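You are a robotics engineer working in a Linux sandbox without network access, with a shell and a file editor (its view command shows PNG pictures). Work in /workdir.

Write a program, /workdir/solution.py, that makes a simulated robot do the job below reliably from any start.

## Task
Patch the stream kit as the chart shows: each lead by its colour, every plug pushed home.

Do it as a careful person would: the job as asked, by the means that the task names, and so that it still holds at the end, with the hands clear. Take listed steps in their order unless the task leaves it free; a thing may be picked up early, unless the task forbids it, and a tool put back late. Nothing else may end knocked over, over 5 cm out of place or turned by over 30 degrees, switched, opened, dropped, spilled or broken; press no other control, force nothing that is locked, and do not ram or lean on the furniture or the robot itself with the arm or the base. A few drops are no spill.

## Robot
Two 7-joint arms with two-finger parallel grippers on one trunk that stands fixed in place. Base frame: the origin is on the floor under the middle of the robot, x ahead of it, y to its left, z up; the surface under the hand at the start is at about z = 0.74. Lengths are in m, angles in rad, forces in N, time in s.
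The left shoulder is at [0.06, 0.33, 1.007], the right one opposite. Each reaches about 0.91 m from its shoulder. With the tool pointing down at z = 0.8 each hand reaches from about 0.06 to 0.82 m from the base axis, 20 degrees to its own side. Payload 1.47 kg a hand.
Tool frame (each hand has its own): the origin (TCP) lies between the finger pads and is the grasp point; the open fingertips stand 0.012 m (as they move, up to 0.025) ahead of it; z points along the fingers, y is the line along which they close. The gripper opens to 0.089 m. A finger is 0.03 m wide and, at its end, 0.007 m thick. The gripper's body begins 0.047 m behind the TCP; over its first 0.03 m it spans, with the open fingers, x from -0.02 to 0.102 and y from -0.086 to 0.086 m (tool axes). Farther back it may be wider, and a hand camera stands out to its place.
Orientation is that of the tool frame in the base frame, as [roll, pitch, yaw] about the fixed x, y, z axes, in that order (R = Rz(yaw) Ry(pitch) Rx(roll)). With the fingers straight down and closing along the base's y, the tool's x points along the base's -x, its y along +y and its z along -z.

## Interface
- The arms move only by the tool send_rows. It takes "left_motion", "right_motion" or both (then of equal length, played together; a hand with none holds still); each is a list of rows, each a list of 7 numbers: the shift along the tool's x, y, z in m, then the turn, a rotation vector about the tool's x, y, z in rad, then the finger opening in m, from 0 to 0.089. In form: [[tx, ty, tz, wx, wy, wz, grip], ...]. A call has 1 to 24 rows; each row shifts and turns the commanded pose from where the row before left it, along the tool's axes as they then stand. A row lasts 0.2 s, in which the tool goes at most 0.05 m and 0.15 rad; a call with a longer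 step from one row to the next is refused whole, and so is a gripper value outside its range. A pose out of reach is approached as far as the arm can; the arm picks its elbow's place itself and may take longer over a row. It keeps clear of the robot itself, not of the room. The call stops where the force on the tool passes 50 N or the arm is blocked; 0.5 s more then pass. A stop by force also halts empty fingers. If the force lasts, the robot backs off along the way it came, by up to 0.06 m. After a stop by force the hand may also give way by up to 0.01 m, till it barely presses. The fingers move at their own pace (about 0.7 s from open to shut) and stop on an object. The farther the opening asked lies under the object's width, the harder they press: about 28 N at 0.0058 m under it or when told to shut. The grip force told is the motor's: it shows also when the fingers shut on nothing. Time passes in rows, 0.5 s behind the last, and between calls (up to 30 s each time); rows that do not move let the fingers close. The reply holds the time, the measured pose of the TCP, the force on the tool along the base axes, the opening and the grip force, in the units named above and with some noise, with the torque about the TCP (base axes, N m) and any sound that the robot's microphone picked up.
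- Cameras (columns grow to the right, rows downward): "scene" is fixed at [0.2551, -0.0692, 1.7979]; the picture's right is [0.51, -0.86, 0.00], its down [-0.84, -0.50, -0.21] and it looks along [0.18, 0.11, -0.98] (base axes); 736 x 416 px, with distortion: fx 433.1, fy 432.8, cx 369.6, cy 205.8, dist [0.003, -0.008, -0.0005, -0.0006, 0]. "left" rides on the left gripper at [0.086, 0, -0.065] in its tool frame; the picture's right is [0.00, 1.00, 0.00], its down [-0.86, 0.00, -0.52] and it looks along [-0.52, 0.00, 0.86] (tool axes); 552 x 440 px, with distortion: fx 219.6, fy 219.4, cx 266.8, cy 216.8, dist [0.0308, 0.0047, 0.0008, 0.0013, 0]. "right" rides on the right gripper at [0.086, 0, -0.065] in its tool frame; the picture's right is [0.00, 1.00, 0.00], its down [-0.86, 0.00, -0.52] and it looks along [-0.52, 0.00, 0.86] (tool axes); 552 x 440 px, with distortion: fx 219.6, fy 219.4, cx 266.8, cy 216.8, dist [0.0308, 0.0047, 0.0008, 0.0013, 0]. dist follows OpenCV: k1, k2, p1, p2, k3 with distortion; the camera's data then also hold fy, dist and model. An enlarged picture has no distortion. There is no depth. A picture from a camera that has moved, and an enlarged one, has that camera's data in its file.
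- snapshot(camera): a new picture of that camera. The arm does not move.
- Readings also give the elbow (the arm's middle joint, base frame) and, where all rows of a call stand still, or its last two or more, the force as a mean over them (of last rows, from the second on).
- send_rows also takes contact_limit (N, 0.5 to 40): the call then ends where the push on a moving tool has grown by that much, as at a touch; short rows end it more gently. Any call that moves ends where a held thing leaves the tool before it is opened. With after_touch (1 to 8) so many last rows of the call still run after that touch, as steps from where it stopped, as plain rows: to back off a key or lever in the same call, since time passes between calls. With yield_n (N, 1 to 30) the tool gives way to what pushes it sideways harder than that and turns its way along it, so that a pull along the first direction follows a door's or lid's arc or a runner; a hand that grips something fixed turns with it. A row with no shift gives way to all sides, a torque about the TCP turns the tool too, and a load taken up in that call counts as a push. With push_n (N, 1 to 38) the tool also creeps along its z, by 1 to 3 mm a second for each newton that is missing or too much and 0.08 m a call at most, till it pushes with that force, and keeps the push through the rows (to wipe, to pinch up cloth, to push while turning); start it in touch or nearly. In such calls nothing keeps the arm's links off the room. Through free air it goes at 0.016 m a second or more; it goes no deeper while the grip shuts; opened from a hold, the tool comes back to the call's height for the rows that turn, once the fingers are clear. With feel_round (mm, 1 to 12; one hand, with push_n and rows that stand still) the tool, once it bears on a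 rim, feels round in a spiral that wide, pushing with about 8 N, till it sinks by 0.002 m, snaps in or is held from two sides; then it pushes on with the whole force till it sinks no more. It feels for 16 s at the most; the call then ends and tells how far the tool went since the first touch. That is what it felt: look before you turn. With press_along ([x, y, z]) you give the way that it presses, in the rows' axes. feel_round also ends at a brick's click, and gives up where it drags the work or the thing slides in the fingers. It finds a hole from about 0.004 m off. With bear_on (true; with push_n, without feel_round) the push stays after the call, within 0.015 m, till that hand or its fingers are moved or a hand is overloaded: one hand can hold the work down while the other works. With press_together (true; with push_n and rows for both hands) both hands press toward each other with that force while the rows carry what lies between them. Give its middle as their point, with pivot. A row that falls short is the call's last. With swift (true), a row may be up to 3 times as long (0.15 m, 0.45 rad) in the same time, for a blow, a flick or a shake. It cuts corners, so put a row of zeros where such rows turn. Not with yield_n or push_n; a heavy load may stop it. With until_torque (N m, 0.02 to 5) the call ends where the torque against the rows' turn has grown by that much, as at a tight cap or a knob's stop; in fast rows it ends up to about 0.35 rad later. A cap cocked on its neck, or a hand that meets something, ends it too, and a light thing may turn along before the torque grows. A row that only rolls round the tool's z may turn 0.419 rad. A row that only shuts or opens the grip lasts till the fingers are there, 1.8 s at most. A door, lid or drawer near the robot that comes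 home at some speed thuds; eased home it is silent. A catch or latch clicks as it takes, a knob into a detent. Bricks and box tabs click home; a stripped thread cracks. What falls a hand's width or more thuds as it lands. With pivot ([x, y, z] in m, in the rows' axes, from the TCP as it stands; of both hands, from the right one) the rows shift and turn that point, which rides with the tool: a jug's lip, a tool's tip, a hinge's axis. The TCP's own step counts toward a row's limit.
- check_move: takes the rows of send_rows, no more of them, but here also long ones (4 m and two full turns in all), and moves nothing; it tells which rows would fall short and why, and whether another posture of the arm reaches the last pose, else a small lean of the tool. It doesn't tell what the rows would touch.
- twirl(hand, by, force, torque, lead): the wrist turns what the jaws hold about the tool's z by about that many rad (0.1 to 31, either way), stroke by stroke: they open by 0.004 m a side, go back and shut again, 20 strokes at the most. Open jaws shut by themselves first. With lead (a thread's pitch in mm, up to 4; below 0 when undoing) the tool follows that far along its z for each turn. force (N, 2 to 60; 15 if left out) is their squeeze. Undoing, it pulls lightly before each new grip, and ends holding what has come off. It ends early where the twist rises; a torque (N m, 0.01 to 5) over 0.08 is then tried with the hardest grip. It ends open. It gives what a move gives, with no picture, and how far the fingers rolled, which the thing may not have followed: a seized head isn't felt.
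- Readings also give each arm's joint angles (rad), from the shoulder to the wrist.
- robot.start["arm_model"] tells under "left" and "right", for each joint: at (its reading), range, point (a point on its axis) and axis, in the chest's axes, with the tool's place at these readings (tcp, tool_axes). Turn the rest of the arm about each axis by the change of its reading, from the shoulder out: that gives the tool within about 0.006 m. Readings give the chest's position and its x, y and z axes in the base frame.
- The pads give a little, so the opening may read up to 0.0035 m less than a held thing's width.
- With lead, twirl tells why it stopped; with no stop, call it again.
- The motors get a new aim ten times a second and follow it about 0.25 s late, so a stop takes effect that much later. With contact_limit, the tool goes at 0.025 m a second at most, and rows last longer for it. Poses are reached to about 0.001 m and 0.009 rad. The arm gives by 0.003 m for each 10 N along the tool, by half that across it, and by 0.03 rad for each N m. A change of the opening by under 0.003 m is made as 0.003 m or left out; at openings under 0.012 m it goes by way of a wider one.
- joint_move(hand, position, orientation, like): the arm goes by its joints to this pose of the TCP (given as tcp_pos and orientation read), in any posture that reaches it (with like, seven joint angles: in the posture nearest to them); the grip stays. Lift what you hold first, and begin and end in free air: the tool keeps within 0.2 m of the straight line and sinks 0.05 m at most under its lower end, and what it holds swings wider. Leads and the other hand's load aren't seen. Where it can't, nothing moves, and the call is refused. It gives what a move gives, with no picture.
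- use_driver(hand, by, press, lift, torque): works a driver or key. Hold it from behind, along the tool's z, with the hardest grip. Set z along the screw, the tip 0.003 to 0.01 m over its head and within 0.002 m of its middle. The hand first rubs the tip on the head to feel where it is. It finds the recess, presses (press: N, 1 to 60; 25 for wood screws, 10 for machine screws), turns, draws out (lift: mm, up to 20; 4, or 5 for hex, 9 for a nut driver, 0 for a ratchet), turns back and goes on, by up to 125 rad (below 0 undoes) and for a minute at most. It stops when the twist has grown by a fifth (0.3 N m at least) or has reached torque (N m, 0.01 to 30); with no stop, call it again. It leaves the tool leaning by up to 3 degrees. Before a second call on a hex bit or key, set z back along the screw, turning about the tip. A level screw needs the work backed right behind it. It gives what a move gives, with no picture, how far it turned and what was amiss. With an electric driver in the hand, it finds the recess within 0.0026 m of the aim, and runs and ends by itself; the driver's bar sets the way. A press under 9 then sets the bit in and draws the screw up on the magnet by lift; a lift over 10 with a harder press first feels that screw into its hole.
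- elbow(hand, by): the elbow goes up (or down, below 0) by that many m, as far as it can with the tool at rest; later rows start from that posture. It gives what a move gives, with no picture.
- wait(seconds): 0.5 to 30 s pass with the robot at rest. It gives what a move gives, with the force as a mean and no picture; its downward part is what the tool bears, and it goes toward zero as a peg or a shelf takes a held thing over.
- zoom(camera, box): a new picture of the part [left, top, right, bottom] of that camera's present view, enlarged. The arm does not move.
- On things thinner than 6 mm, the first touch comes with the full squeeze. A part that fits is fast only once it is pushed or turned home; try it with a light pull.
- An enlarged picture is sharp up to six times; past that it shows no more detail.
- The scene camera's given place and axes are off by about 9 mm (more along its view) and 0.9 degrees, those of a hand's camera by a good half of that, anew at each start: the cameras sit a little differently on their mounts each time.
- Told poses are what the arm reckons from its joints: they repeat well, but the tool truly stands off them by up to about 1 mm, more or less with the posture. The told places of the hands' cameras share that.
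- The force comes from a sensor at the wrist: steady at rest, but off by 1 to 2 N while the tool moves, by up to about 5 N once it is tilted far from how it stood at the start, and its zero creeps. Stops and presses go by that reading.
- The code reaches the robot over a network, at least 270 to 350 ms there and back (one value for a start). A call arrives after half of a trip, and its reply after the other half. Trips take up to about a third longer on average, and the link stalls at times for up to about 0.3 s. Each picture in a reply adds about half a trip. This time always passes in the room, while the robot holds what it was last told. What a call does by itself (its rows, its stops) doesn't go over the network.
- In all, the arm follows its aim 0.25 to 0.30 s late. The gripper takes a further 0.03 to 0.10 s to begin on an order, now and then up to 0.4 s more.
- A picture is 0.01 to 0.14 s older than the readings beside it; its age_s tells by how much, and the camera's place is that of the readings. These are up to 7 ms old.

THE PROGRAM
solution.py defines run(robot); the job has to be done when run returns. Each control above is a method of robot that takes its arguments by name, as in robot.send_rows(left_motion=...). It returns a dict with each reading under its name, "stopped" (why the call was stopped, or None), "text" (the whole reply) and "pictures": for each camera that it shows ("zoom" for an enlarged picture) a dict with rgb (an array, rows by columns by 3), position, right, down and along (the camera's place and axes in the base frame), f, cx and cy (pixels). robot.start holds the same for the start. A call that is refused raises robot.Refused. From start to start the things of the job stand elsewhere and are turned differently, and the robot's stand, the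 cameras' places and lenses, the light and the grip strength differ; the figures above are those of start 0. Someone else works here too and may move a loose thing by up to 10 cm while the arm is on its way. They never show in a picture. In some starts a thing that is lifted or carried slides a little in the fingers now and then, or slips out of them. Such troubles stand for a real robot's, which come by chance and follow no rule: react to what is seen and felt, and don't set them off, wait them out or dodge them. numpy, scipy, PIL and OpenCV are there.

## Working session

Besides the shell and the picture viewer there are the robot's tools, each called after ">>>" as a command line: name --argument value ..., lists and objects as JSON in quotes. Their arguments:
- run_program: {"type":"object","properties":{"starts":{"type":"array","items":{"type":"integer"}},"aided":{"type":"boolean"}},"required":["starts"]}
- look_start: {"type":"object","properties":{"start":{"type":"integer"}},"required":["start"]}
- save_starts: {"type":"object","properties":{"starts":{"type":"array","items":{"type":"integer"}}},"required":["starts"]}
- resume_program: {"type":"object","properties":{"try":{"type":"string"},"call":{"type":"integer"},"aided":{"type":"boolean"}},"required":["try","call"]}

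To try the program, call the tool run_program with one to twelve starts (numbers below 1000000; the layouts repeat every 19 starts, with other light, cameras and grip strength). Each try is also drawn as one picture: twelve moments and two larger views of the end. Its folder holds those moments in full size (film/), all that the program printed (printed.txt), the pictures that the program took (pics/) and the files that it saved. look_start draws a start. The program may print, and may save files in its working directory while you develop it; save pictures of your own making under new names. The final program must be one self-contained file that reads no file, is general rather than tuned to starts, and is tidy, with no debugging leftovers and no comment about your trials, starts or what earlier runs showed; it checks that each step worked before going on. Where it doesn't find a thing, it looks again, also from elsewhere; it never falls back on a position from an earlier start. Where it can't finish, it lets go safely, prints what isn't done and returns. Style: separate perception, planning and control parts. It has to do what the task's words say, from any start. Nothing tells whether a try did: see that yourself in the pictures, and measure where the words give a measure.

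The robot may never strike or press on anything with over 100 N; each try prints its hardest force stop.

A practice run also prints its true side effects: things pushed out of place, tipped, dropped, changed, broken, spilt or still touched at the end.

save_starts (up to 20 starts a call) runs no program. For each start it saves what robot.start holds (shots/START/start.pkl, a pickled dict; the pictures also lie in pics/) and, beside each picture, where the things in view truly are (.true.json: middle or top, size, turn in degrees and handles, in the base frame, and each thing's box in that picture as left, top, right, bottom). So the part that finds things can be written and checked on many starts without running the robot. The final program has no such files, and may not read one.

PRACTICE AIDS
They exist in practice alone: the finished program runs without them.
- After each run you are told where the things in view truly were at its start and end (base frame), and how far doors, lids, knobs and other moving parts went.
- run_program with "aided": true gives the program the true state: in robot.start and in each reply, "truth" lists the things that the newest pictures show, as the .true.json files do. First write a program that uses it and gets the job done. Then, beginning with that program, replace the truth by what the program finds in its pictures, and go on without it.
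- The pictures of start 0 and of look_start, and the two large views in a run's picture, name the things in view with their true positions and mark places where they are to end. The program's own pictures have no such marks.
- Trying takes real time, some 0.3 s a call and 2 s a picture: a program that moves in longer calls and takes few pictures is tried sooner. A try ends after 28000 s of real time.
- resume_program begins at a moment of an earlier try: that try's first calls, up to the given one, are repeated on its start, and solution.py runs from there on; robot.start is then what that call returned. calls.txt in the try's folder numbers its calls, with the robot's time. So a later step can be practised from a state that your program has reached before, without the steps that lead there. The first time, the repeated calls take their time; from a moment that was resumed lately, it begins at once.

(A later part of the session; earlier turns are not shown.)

View /workdir/v/b.png

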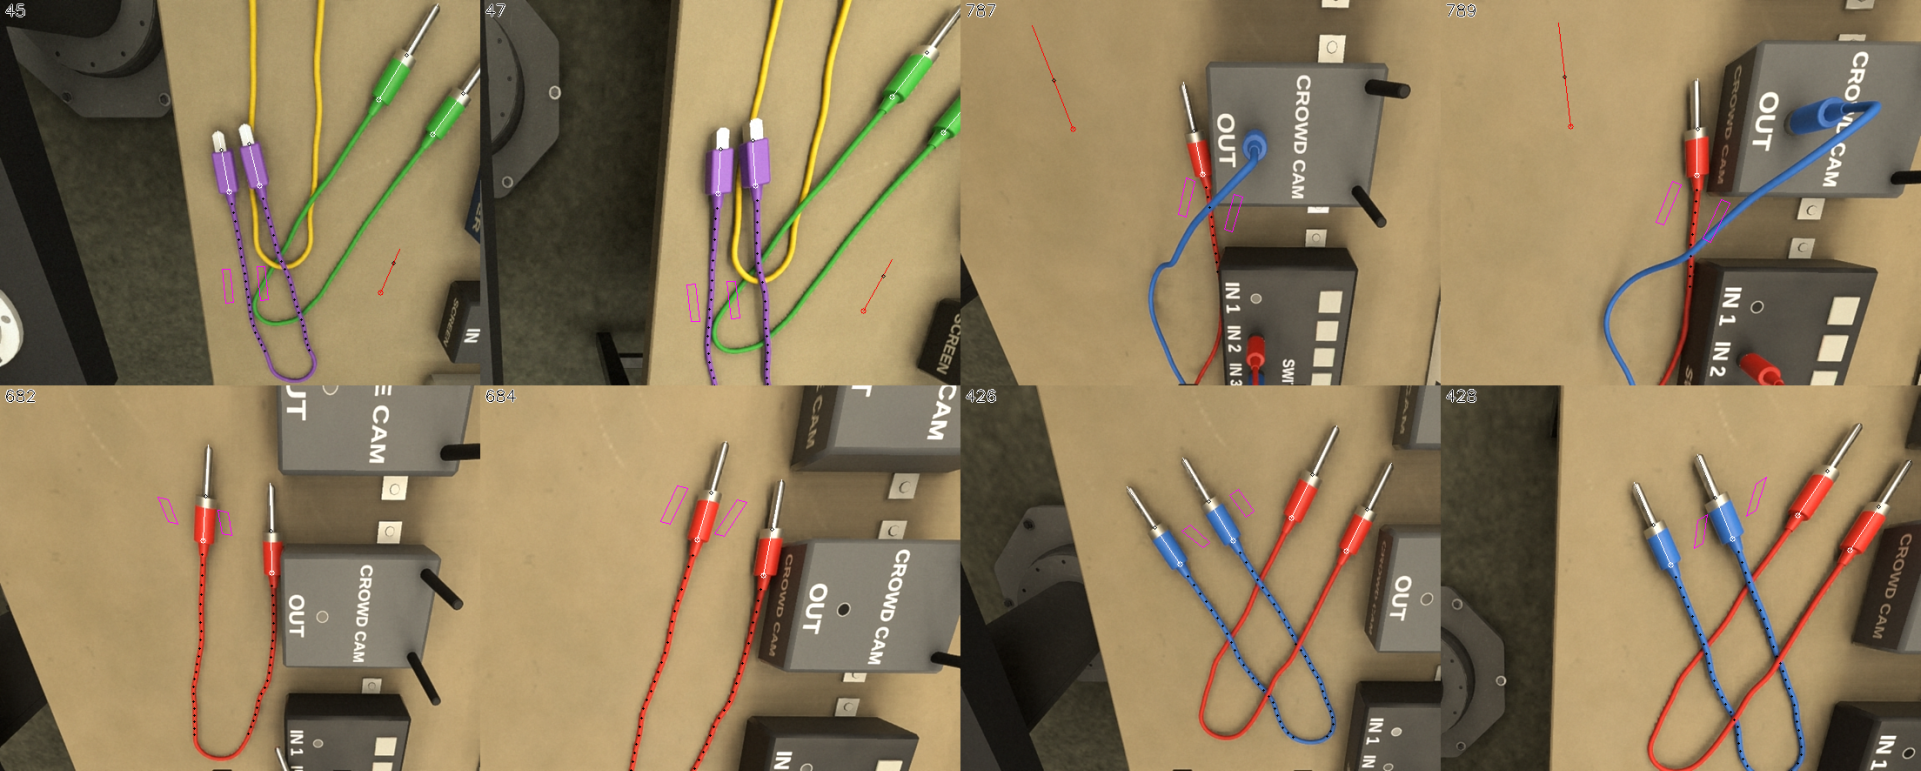

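```bash
cd /workdir; ls; wc -l src/*.py; cat dev/build.sh; ls runs | tail -5
```

```text
dev
pics
runs
shots
solution.py
src
src_v1
start0
v
  213 src/1_head.py
  368 src/2_see.py
   85 src/3_hold.py
  443 src/4_plan.py
  551 src/5_ctrl.py
 1660 total
#!/bin/bash
cd /workdir
if [ "$1" = final ]; then cat src/[1-9]_*.py | grep -v '#D$' > solution.py; else cat src/[1-9]_*.py > solution.py; fi
cat src/[1-9]_*.py > dev/sol.py
python3 -c "import ast;ast.parse(open('/workdir/solution.py').read())" && wc -l solution.py
017_start0
018_start0
019_start0
020_start0
021_start0
```

```bash
cd /workdir; cat src/1_head.py src/2_see.py
```

```text
"""Patch the stream kit: each lead goes into the two sockets that the chart names for its colour.

The hand cameras find the kit and are calibrated on its sockets. The sockets are then served from
right to left, so that the hand never leans over a finished plug and no finished cord spans a free
socket. A plug is taken from behind with the hand slanting down, turned upright, measured in the
fingers, felt into its socket and pushed home.
"""
from dataclasses import dataclass, replace
from itertools import islice, product

import cv2
import numpy as np
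from scipy.optimize import least_squares
from scipy.spatial.transform import Rotation
import sys; sys.path.insert(0, '/workdir/dev'); from dbg import Proxy, note, say  #D

# ======================================================================================
# The job, and the shapes of the kit, the plugs and the hand
# ======================================================================================

MM = 0.001
DEG = np.pi / 180
UP = np.array([0.0, 0.0, 1.0])

PATCH_CHART = {
    "red": ("STAGE CAM OUT", "SWITCHER IN 2"),
    "blue": ("CROWD CAM OUT", "SWITCHER IN 3"),
    "yellow": ("SWITCHER PGM", "ENCODER IN"),
    "green": ("SWITCHER VIEW", "SCREEN IN"),
    "purple": ("ENCODER NET", "MODEM NET"),
}

# Kit frame, in mm: origin in the mouth of ENCODER IN, x to the back, y along the row, z up.
SOCKET_Y = {
    "MODEM NET": -257, "SCREEN IN": -147.3, "ENCODER NET": -44, "ENCODER IN": 0,
    "SWITCHER VIEW": 98, "SWITCHER PGM": 138, "SWITCHER AUX": 178, "SWITCHER IN 3": 218,
    "SWITCHER IN 2": 258, "SWITCHER IN 1": 298, "CROWD CAM OUT": 413.5, "STAGE CAM OUT": 544.5,
}
DEVICE_HEIGHT = 45 * MM
ENCODER = (-30, 80, -69, 25, -45, 0)
KIT_SOLIDS = [  # x from, to, y from, to, z from, to
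    (-30, 80, -290, -224, -45, 0), (-30, 80, -181, -114, -45, 0), ENCODER,
    (-30, 80, 70, 326, -45, 0), (-30, 80, 370, 457, -45, 0), (-30, 80, 501, 588, -45, 0),
    (64, 77, -206, -90, 0, 92),
    *[(65, 73, y - 4, y + 4, 0, 70) for y in (-277, -237, 383, 444, 514, 575)],
]
CHART_FOOT, CHART_LEAN, CHART_TOP = 85 * MM, 0.3, 225 * MM

# Hue range (degrees) and least saturation of each lead.
COLOURS = {"red": (-14, 20, 0.52), "yellow": (36, 66, 0.64), "green": (84, 150, 0.38),
           "blue": (192, 238, 0.36), "purple": (250, 312, 0.24)}

GRIP_RADIUS = 7.5 * MM
GRIP_LENGTH = 30 * MM
BOOT_LENGTH = 10 * MM
CORD_RADIUS = 2.3 * MM
CORD_LENGTH = 0.42
NOSE = (8.0, 11.7)  # the sides of a keyed plug's nose, in mm


@dataclass(frozen=True)
class Shape:
    """A kind of plug. Lengths are counted from the rear shoulder of its grip."""
    keyed: bool
    coloured: float
    length: float
    end_width: float


JACK = Shape(keyed=False, coloured=24 * MM, length=60 * MM, end_width=6.35 * MM)
NET = Shape(keyed=True, coloured=30 * MM, length=43 * MM, end_width=np.mean(NOSE) * MM)

FINGER_HEEL = np.array([-15, 0, 24.5]) * MM  # the fingertip's corner away from the camera


def shape_for(socket):
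    return NET if socket.endswith("NET") else JACK


def shape_of(colour):
    return shape_for(PATCH_CHART[colour][0])


def hand_boxes(opening):
    """The hand as boxes in the tool frame, mirrored in y. The first two are the finger."""
    g = opening / MM / 2
    return np.array([
        (-15, 15, g, g + 7, -14, 24.5), (-9, 9, g, g + 12, -30, 18.5),
        (-12, 12, g, g + 24, -46, -22), (-8, 8, 0, 54 + 0.8 * g, -62, -38),
        (-31, 31, 0, 54, -90, -46), (-38, 38, 0, 54, -150, -90), (-55, 0, 0, 20, -127, -80),
        (73, 100, 0, 17, -100, -66), (90, 116, 0, 17, -105, -80), (0, 80, 0, 12, -140, -90),
        (-48, 48, 0, 48, -290, -150)]) * MM


# ======================================================================================
# Geometry
# ======================================================================================

def unit(v):
    return v / np.linalg.norm(v, axis=-1, keepdims=True)


def level(azimuth):
    """The level unit vector with this azimuth."""
    return np.array([np.cos(azimuth), np.sin(azimuth), 0.0])


def azimuth_of(v):
    return np.arctan2(v[1], v[0])


def turn(vector):
    return Rotation.from_rotvec(vector).as_matrix()


def turn_between(a, b):
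    """The rotation vector from axes a to axes b, in the axes a."""
    return Rotation.from_matrix(a.T @ b).as_rotvec()


def tool_axes(heading, lean):
    """Fingers down and the camera toward the azimuth heading, then leant to the camera's side."""
    x = np.cos(lean) * level(heading) - np.sin(lean) * UP
    z = -np.sin(lean) * level(heading) - np.cos(lean) * UP
    return np.column_stack([x, np.cross(z, x), z])


def box_corners(boxes):
    return np.array([corner for b in boxes for corner in product(b[0:2], b[2:4], b[4:6])])


def box_distance(points, boxes):
    """Signed distance of each point from the nearest of the boxes."""
    out = np.maximum(boxes[:, 0::2] - points[:, None], points[:, None] - boxes[:, 1::2])
    return (np.linalg.norm(np.maximum(out, 0), axis=2) + np.minimum(out.max(2), 0)).min(1)


@dataclass(frozen=True)
class Pose:
    p: np.ndarray
    R: np.ndarray

    def place(self, local):
        return self.p + local @ self.R.T

    def local(self, points):
        return (points - self.p) @ self.R

    def shifted(self, by):
        return Pose(self.p + by, self.R)

    def toward(self, other, share):
        return Pose(self.p + share * (other.p - self.p), self.R @ turn(share * turn_between(self.R, other.R)))

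    def way_to(self, other, step, angle):
        """Evenly spaced poses up to and including the other."""
        n = 1 + int(max(np.linalg.norm(other.p - self.p) / step,
                        np.linalg.norm(turn_between(self.R, other.R)) / angle))
        return [self.toward(other, (i + 1) / n) for i in range(n)]


class Kit(Pose):
    """Where the row of devices stands."""

    @property
    def table(self):
        return self.p[2] - DEVICE_HEIGHT

    @property
    def yaw(self):
        return azimuth_of(self.R[:, 0])

    def socket(self, name):
        return self.place(np.array([0, SOCKET_Y[name] * MM, 0]))


@dataclass(frozen=True, eq=False)
class Plug:
    """A plug by the middle of its rear shoulder and the direction in which it points."""
    colour: str
    rear: np.ndarray
    axis: np.ndarray
    score: float = 1.0

    @property
    def shape(self):
        return shape_of(self.colour)

    @property
    def middle(self):
        return self.at(self.shape.coloured / 2)

    @property
    def tip(self):
        return self.at(self.shape.length)

    def at(self, s):
        return self.rear + np.multiply.outer(s, self.axis)

    def distance(self, points, start, end):
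        """How far the points are from this stretch of the plug's axis."""
        return np.linalg.norm(points - self.at(np.clip((points - self.rear) @ self.axis, start, end)), axis=-1)

    def stands_at(self, socket):
        return self.axis[2] < -0.9 and self.distance(socket, 0, self.shape.length) < 6 * MM

    def seen_from(self, pose):
        return replace(self, rear=pose.local(self.rear), axis=self.axis @ pose.R)

    def carried_by(self, pose):
        return replace(self, rear=pose.place(self.rear), axis=pose.R @ self.axis)


# ======================================================================================
# Perception
# ======================================================================================

def camera_pose(picture):
    return Pose(np.array(picture["position"]), np.column_stack([picture[k] for k in ("right", "down", "along")]))


def corrected(camera, correction):
    return Pose(camera.place(correction[:3]), camera.R @ turn(correction[3:]))


def pick_up(image, uv, outside=0.0):
    """The image's values at these pixel places, for any shape of array."""
    flat = uv.reshape(-1, 2).astype(np.float32)
    grid = np.resize(flat, (len(flat) // 1000 + 1, 1000, 2))
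    values = cv2.remap(image, grid, None, cv2.INTER_LINEAR, borderValue=(outside,) * 3)
    return values.reshape(-1, *image.shape[2:])[:len(flat)].reshape(uv.shape[:-1] + image.shape[2:])


class View:
    """A picture without distortion, with the place of its camera."""

    def __init__(self, picture, correction):
        self.rgb = np.ascontiguousarray(picture["rgb"])
        self.told = camera_pose(picture)
        self.camera = corrected(self.told, correction)
        self.f = picture["f"]
        self.centre = np.array([picture["cx"], picture["cy"]])
        self._insides = {}

    def project(self, points):
        """Pixel places of the points, and the size of a pixel at each."""
        local = self.camera.local(points)
        pixel = np.maximum(local[..., 2], 0.01) / self.f
        return self.centre + local[..., :2] / pixel[..., None], pixel

    def shows(self, points, border=0):
        uv = self.project(points)[0]
        return np.all((uv > border) & (uv < np.array(self.rgb.shape[1::-1]) - 1 - border), axis=-1)

    def onto(self, uv, z):
        """Where the rays through these pixels reach the height z."""
        rays = np.concatenate([(uv - self.centre) / self.f, np.ones_like(uv[..., :1])], -1) @ self.camera.R.T
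        return self.camera.p + rays * ((z - self.camera.p[2]) / np.minimum(rays[..., 2], -0.01))[..., None]

    def mask(self, colour):
        smooth = cv2.GaussianBlur(self.rgb.astype(np.float32), (0, 0), 0.7)
        hue, saturation, value = cv2.split(cv2.cvtColor(smooth, cv2.COLOR_RGB2HSV))
        low, high, least = COLOURS[colour]
        tinted = (hue - low) % 360 < high - low
        plain = (tinted & (saturation > least) & (saturation * value > 18)).astype(np.uint8)
        window = np.ones((int(self.f / 60) * 2 + 1,) * 2, np.uint8)
        gleam = tinted & (value > 0.95 * cv2.dilate(value * plain, window))
        return plain | (cv2.morphologyEx(plain, cv2.MORPH_CLOSE, window) & gleam)

    def inside(self, colour, kit):
        """For each pixel, how many pixels deep it lies in a lead of this colour (below 0 outside).

        The encoder is as blue as the blue lead, and is blanked out where the kit is given.
        """
        key = colour, colour == "blue" and kit is not None
        if key not in self._insides:
            mask = self.mask(colour)
            if key[1]:
                case = kit.place(box_corners([(np.array(ENCODER) + [-3, 3] * 3) * MM]))
                if self.camera.local(case)[:, 2].min() > 0.02:
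                    cv2.fillConvexPoly(mask, cv2.convexHull(self.project(case)[0].astype(np.int32)), 0)
            within, without = (np.minimum(cv2.distanceTransform(m, cv2.DIST_L2, 5), 200) for m in (mask, 1 - mask))
            self._insides[key] = within - without + 0.5 - mask
        return self._insides[key]

    def depth_in(self, colour, kit, points):
        """How deep, in metres, each point appears to lie in a lead of this colour."""
        uv, pixel = self.project(points)
        return pick_up(self.inside(colour, kit), uv, outside=-10) * pixel


# ---- The kit ----

def rim_outline(shape):
    """Points on the bright rim of a socket, and the outward normals there."""
    if not shape.keyed:
        normals = np.array([level(a)[:2] for a in np.arange(0, 360, 15) * DEG])
        return 4.15 * MM * normals, normals
    sides = [((s, t), (s, 0)) for s in (-1, 1) for t in np.linspace(-0.8, 0.8, 7)]
    sides += [((t, s), (0, s)) for s in (-1, 1) for t in np.linspace(-0.8, 0.8, 5)]
    points, normals = np.array(sides).transpose(1, 0, 2)
    return points * [5.1 * MM, 6.9 * MM], normals


def find_socket(view, name, guess, reach):
    """The socket's mouth at the height of the guess, found by its rim, or None."""
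    if not view.shows(guess, border=12):
        return None
    cell, across = 0.15 * MM, 0.8 * MM
    n, pad = int(reach / cell), int(9 * MM / cell)
    offsets = np.arange(-n - pad, n + pad + 1) * cell
    ground = guess + np.stack(np.meshgrid(offsets, offsets, [0.0], indexing="ij"), -1)[:, :, 0]
    grey = np.log(view.rgb.mean(2, dtype=np.float32) + 20)
    patch = cv2.remap(grey, view.project(ground)[0].astype(np.float32), None, cv2.INTER_CUBIC,
                      borderMode=cv2.BORDER_REPLICATE)
    patch = cv2.GaussianBlur(patch, (0, 0), 1.0)

    def moved(by):
        return cv2.getRectSubPix(patch, (2 * n + 1,) * 2, tuple(map(float, n + pad + by[::-1] / cell)))

    points, normals = rim_outline(shape_for(name))
    ridge = 0
    for point, normal in zip(points, normals):
        on, outer, inner = moved(point), moved(point + across * normal), moved(point - across * normal)
        ridge += (np.tanh((on - np.maximum(outer, inner)) / 0.04) + (on - (outer + inner) / 2) / 2) / len(points)
    i, j = np.unravel_index(ridge.argmax(), ridge.shape)
    say('      socket', name, round(float(ridge[i, j]), 2), (np.array([i, j]) - n) * cell / MM)  #D
    if ridge[i, j] < 0.4 or min(i, j) < 2 or max(i, j) > 2 * n - 2:
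        return None
    peak = [i + summit(*ridge[i - 1:i + 2, j]), j + summit(*ridge[i, j - 1:j + 2]), n]
    return guess + (np.array(peak) - n) * cell


def summit(before, top, after):
    """Where, between its neighbours, the parabola through three values peaks."""
    return 0.5 * (before - after) / np.minimum(before - 2 * top + after, -1e-9)


def encoder_guesses(view, top):
    """Rough places of ENCODER IN, from blue patches of about the encoder's size, the likeliest first."""
    cell = 2 * MM
    offsets = np.arange(-0.4, 0.4, cell)
    ground = np.stack(np.meshgrid(view.camera.p[0] + offsets, view.camera.p[1] + offsets, [top],
                                  indexing="ij"), -1)[:, :, 0]
    blue = pick_up(view.mask("blue"), view.project(ground)[0])
    blue = cv2.morphologyEx(blue, cv2.MORPH_OPEN, np.ones((4, 4), np.uint8))
    blue = cv2.morphologyEx(blue, cv2.MORPH_CLOSE, np.ones((15, 15), np.uint8))
    blue = cv2.morphologyEx(blue, cv2.MORPH_OPEN, np.ones((21, 21), np.uint8))
    count, labels = cv2.connectedComponents(blue)
    patches = sorted((ground[labels == i] for i in range(1, count)), key=len, reverse=True)
    middle = np.array(ENCODER).reshape(3, 2).mean(1) * [MM, MM, 0]
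    return [patch.mean(0) - middle for patch in patches if len(patch) * cell ** 2 < 0.025]


def adjust(sightings, kit):
    """The kit's place and the camera's correction that best explain the (view, socket, spot) sightings."""
    rays = [unit(view.camera.local(spot)) for view, _, spot in sightings]

    def unpack(x):
        return Kit(kit.p + x[:3], kit.R @ turn(x[3] * UP)), x[4:]

    def misses(x):
        trial, correction = unpack(x)
        off = [np.cross(corrected(view.told, correction).local(trial.socket(name)), ray)
               for (view, name, _), ray in zip(sightings, rays)]
        return np.concatenate([*off, 0.01 * x]) / MM

    fit = least_squares(misses, np.zeros(10), loss="soft_l1", f_scale=0.3, x_scale=MM)
    return *unpack(fit.x), np.median(np.linalg.norm(fit.fun[:-10].reshape(-1, 3), axis=1)) * MM


def pinpoint(views, name, guess):
    """The socket's mouth where the rays from these views meet, drawn a little toward the guess."""
    weight, total, seen = np.eye(3), guess.copy(), 0
    for view in views:
        spot = find_socket(view, name, guess, 4 * MM)
        if spot is not None:
            ray = unit(spot - view.camera.p)
            across = 30 * (np.eye(3) - np.outer(ray, ray))
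            weight, total, seen = weight + across, total + across @ spot, seen + 1
    return np.linalg.solve(weight, total), seen


# ---- Leads ----

def in_work_zone(kit, points):
    """Whether a lead can be there: before or on the devices, not in them and not behind them."""
    local = kit.local(points)
    near = (local[:, 0] > -0.40) & (local[:, 0] < 0.045) & (local[:, 1] > -0.55) & (local[:, 1] < 0.95)
    return near & (box_distance(local, np.array(KIT_SOLIDS) * MM) > 0)


def from_posts(kit, filled, points):
    """How far the points are from the plugs that stand in these sockets."""
    posts = [Plug("", kit.socket(name), UP).distance(points, 0, 45 * MM) for name in filled]
    return np.min(posts + [np.ones(points.shape[:-1])], 0)


def spine_pixels(view, colour, kit):
    """Pixels along the middle of everything of this colour, with their depth inside it."""
    inside = view.inside(colour, kit)
    rows, columns = np.nonzero((inside > 0.9) & (inside > cv2.dilate(inside, np.ones((3, 3))) - 0.45))
    return np.column_stack([columns, rows]).astype(float), inside[rows, columns]


def thick_spots(view, colour, kit, filled):
    """Rough places of this colour's loose plugs from one view, as though they lay on the table."""
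    uv, depth = spine_pixels(view, colour, kit)
    points = view.onto(uv, kit.table + GRIP_RADIUS)
    radii = depth * view.project(points)[1]
    local = kit.local(points)
    keep = (radii > 4.3 * MM) & (radii < 16 * MM) & (local[:, 0] < 0.055) & (local[:, 0] > -0.45)
    keep &= from_posts(kit, filled, view.onto(uv, kit.p[2] + 20 * MM)) > 16 * MM
    return spread(points[keep], radii[keep], 25 * MM)


def spread(points, merits, apart):
    """The best points that keep this far from each other."""
    kept = []
    for point in points[np.argsort(-merits)]:
        if all(np.linalg.norm(point - other) > apart for other in kept):
            kept.append(point)
    return kept


def trace(views, colour, kit):
    """Points on this colour's lead, with its radius there, where the views agree on the height."""
    heights = np.r_[np.arange(2, 30, 1.5), np.arange(30, 210, 2.0)] * MM
    found = []
    for view in views:
        uv, depth = spine_pixels(view, colour, kit)
        every = max(2, len(uv) // 600)
        uv, depth = uv[::every], depth[::every]
        if not len(uv):
            continue
        points = view.onto(uv[:, None], kit.table + heights)
        radii = depth[:, None] * view.project(points)[1]
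        votes = [np.clip(other.depth_in(colour, kit, points) / radii + 0.3, 0, 1.3)
                 for other in views if other is not view]
        needed = np.where(heights < 14 * MM, 0.95, 1.6)
        merit = np.where(sum(votes) > needed, sum(votes) - 2 * heights, 0)
        rows, best = np.arange(len(uv)), merit.argmax(1)
        found.append(np.column_stack([points[rows, best], radii[rows, best]])[merit[rows, best] > 0])
    found = np.concatenate(found + [np.zeros((0, 4))])
    found = found[in_work_zone(kit, found[:, :3]) & (found[:, 3] > 1 * MM) & (found[:, 3] < 16 * MM)]
    return found[:, :3], found[:, 3]


def plug_stencil(shape):
    """Places (along, across, toward the camera) with weights: above 0 where the plug shows its colour."""
    end = shape.coloured / MM
    wide = 10.3 if shape.keyed else 9.0
    stations = np.linspace(3, end - 3, 5)
    groups = [
        (0.30, [(s, side, 4.5) for s in stations for side in (-6, 6)]),
        (0.10, [(s, side, 6.5) for s in (2.5, end / 2, end - 1.5) for side in (-3, 3)]),
        (0.12, [(s, 0, 0) for s in (-4, -7, -10, -14)]),
        (-0.22, [(s, side, 0) for s in stations for side in (-wide, wide)]),
        (-0.08, [(-4.5, side, 0) for side in (-7, 7)]),
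        (-0.08, [(end + 2, side, 6.5) for side in (-3, 3)]),
        (-0.10, [(end + s, 0, 3) for s in (5, 8, 12)])]
    places = np.array([place for _, group in groups for place in group]) * MM
    return places, np.array([weight / len(group) for weight, group in groups for _ in group])


def plug_match(view, colour, kit, rears, axes):
    """How well a plug at each of these poses explains the view, from -1 to 1."""
    places, weights = plug_stencil(shape_of(colour))
    across = unit(np.cross(axes, view.camera.p - rears))
    frames = np.stack([axes, across, np.cross(across, axes)], 1)
    return np.tanh(view.depth_in(colour, kit, rears[:, None] + places @ frames) / (1.0 * MM)) @ weights


def climb(merit, start, spreads, rounds=9):
    """The arguments near the start with the highest merit, by ever narrower random sampling."""
    random = np.random.default_rng(0)
    best, cover = np.array(start, float), np.diag(np.square(spreads))
    for _ in range(rounds):
        trials = random.multivariate_normal(best, cover, 240)
        elite = trials[np.argsort(-merit(trials))[:24]]
        cover = 0.3 * cover + 0.7 * (elite - best).T @ (elite - best) / len(elite)
        best = elite.mean(0)
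    return best, merit(best[None])[0]


def fit_plug(views, kit, guess, shift, rise, swing):
    """The plug near the guess that suits the views best; it may shift, rise and swing by about so much."""
    half = guess.shape.coloured / 2
    across = unit(np.cross(UP + [1e-3, 0, 0], guess.axis))
    swings = np.array([across, np.cross(guess.axis, across)])

    def poses(x):
        axes = unit(guess.axis + x[:, 3:] @ swings)
        return guess.middle + x[:, :3] - half * axes, axes

    def merit(x):
        rears, axes = poses(x)
        lowest = rears[:, 2] + np.minimum(axes[:, 2] * GRIP_LENGTH, 0) - GRIP_RADIUS * np.hypot(*axes.T[:2])
        sunk = np.maximum(kit.table - 0.5 * MM - lowest, 0) / (20 * MM)
        return np.mean([plug_match(view, guess.colour, kit, rears, axes) for view in views], 0) - sunk

    best, score = climb(merit, np.zeros(5), [shift, shift, rise, swing, swing * rise / shift])
    rears, axes = poses(best[None])
    return Plug(guess.colour, rears[0], axes[0], score)


def find_plugs(views, colour, kit, points, radii):
    """The plugs of one colour, grown from the thick places of its traced lead."""
    half = shape_of(colour).coloured / 2
    axes = np.array([np.cos(e) * level(a) + np.sin(e) * UP
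                     for e in np.array([0, -25, 25, -55, 55, -80, 80]) * DEG for a in np.arange(0, 360, 10) * DEG])
    axes, behind = np.tile(axes, (5, 1)), np.repeat(half + np.linspace(-7, 7, 5) * MM, len(axes))
    thick = radii > 4.3 * MM
    fits = []
    for seed in spread(points[thick], np.minimum(radii[thick], 7 * MM) - 0.05 * points[thick, 2], 9 * MM)[:14]:
        if any(plug.score > 0.65 and plug.distance(seed, 0, 2 * half) < 6 * MM for plug in fits):
            continue
        rears = seed - behind[:, None] * axes
        best = np.argmax(sum(plug_match(view, colour, kit, rears, axes) for view in views))
        forward = Plug(colour, rears[best], axes[best])
        backward = Plug(colour, forward.at(2 * half), -forward.axis)
        fits += [fit_plug(views, kit, guess, 3 * MM, 3 * MM, 0.15) for guess in (forward, backward)]
    plugs = []
    for plug in sorted(fits, key=lambda fit: -fit.score):
        if plug.score > 0.4 and all(other.distance(plug.middle, 0, 2 * half) > 11 * MM for other in plugs):
            plugs.append(plug)
    return plugs[:2]


class Survey:
    """The loose plugs and the cords that some views of one place show."""

    def __init__(self, views, kit, filled):
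        self.views, self.kit = views, kit
        self.plugs, self.cords = [], {}
        for colour in COLOURS:
            points, radii = trace(views, colour, kit)
            free = from_posts(kit, filled, points) > 14 * MM
            for plug in find_plugs(views, colour, kit, points[free], radii[free]):
                if from_posts(kit, filled, plug.middle) > 14 * MM:
                    self.plugs.append(plug)
                    points = points[plug.distance(points, -8 * MM, GRIP_LENGTH) > 10 * MM]
            self.cords[colour] = points[np.unique(np.round(points / (2 * MM)), axis=0, return_index=True)[1]]

    def cord_behind(self, plug, step):
        """Evenly spaced points along the plug's cord, as far as it can be followed."""
        cord, path, course = self.cords[plug.colour], [plug.at(-BOOT_LENGTH)], -plug.axis
        while len(path) * step < CORD_LENGTH / 2:
            offsets = cord - path[-1]
            distances = np.linalg.norm(offsets, axis=1)
            ahead = (distances > step / 2) & (distances < 4 * step) & (offsets @ course > 0.72 * distances)
            if not ahead.any():
                break
            onward = unit(offsets[ahead & (distances < distances[ahead].min() + step)].mean(0))
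            path.append(path[-1] + step * onward)
            course = unit(course + 1.5 * onward)


def standing_plug(view, socket, colour):
    """The plug that stands in this socket, or None."""
    def poses(x):
        axes = unit(x * [1, 1, 0] - UP)
        return socket - axes * (GRIP_LENGTH + x[:, 2:]), axes

    def merit(x):
        return plug_match(view, colour, None, *poses(x)) - 6 * np.square(x[:, :2]).sum(1)

    upright = np.arange(-2, 28)[:, None] * MM * UP
    best, score = climb(merit, upright[merit(upright).argmax()], [0.03, 0.03, 1.5 * MM])
    rears, axes = poses(best[None])
    say('      standing', colour, round(score, 2), best * [57, 57, 1000])  #D
    return Plug(colour, rears[0], axes[0], score) if score > 0.35 else None


def cords_across(view, kit, socket):
    """The colours of the cords that lie where a plug would meet the top around this socket."""
    ring = socket + CORD_RADIUS * UP + 9.5 * MM * np.array([level(a) for a in np.arange(0, 360, 10) * DEG])
    return [colour for colour in COLOURS if np.sum(view.depth_in(colour, kit, ring) > 0.3 * MM) > 1]
```

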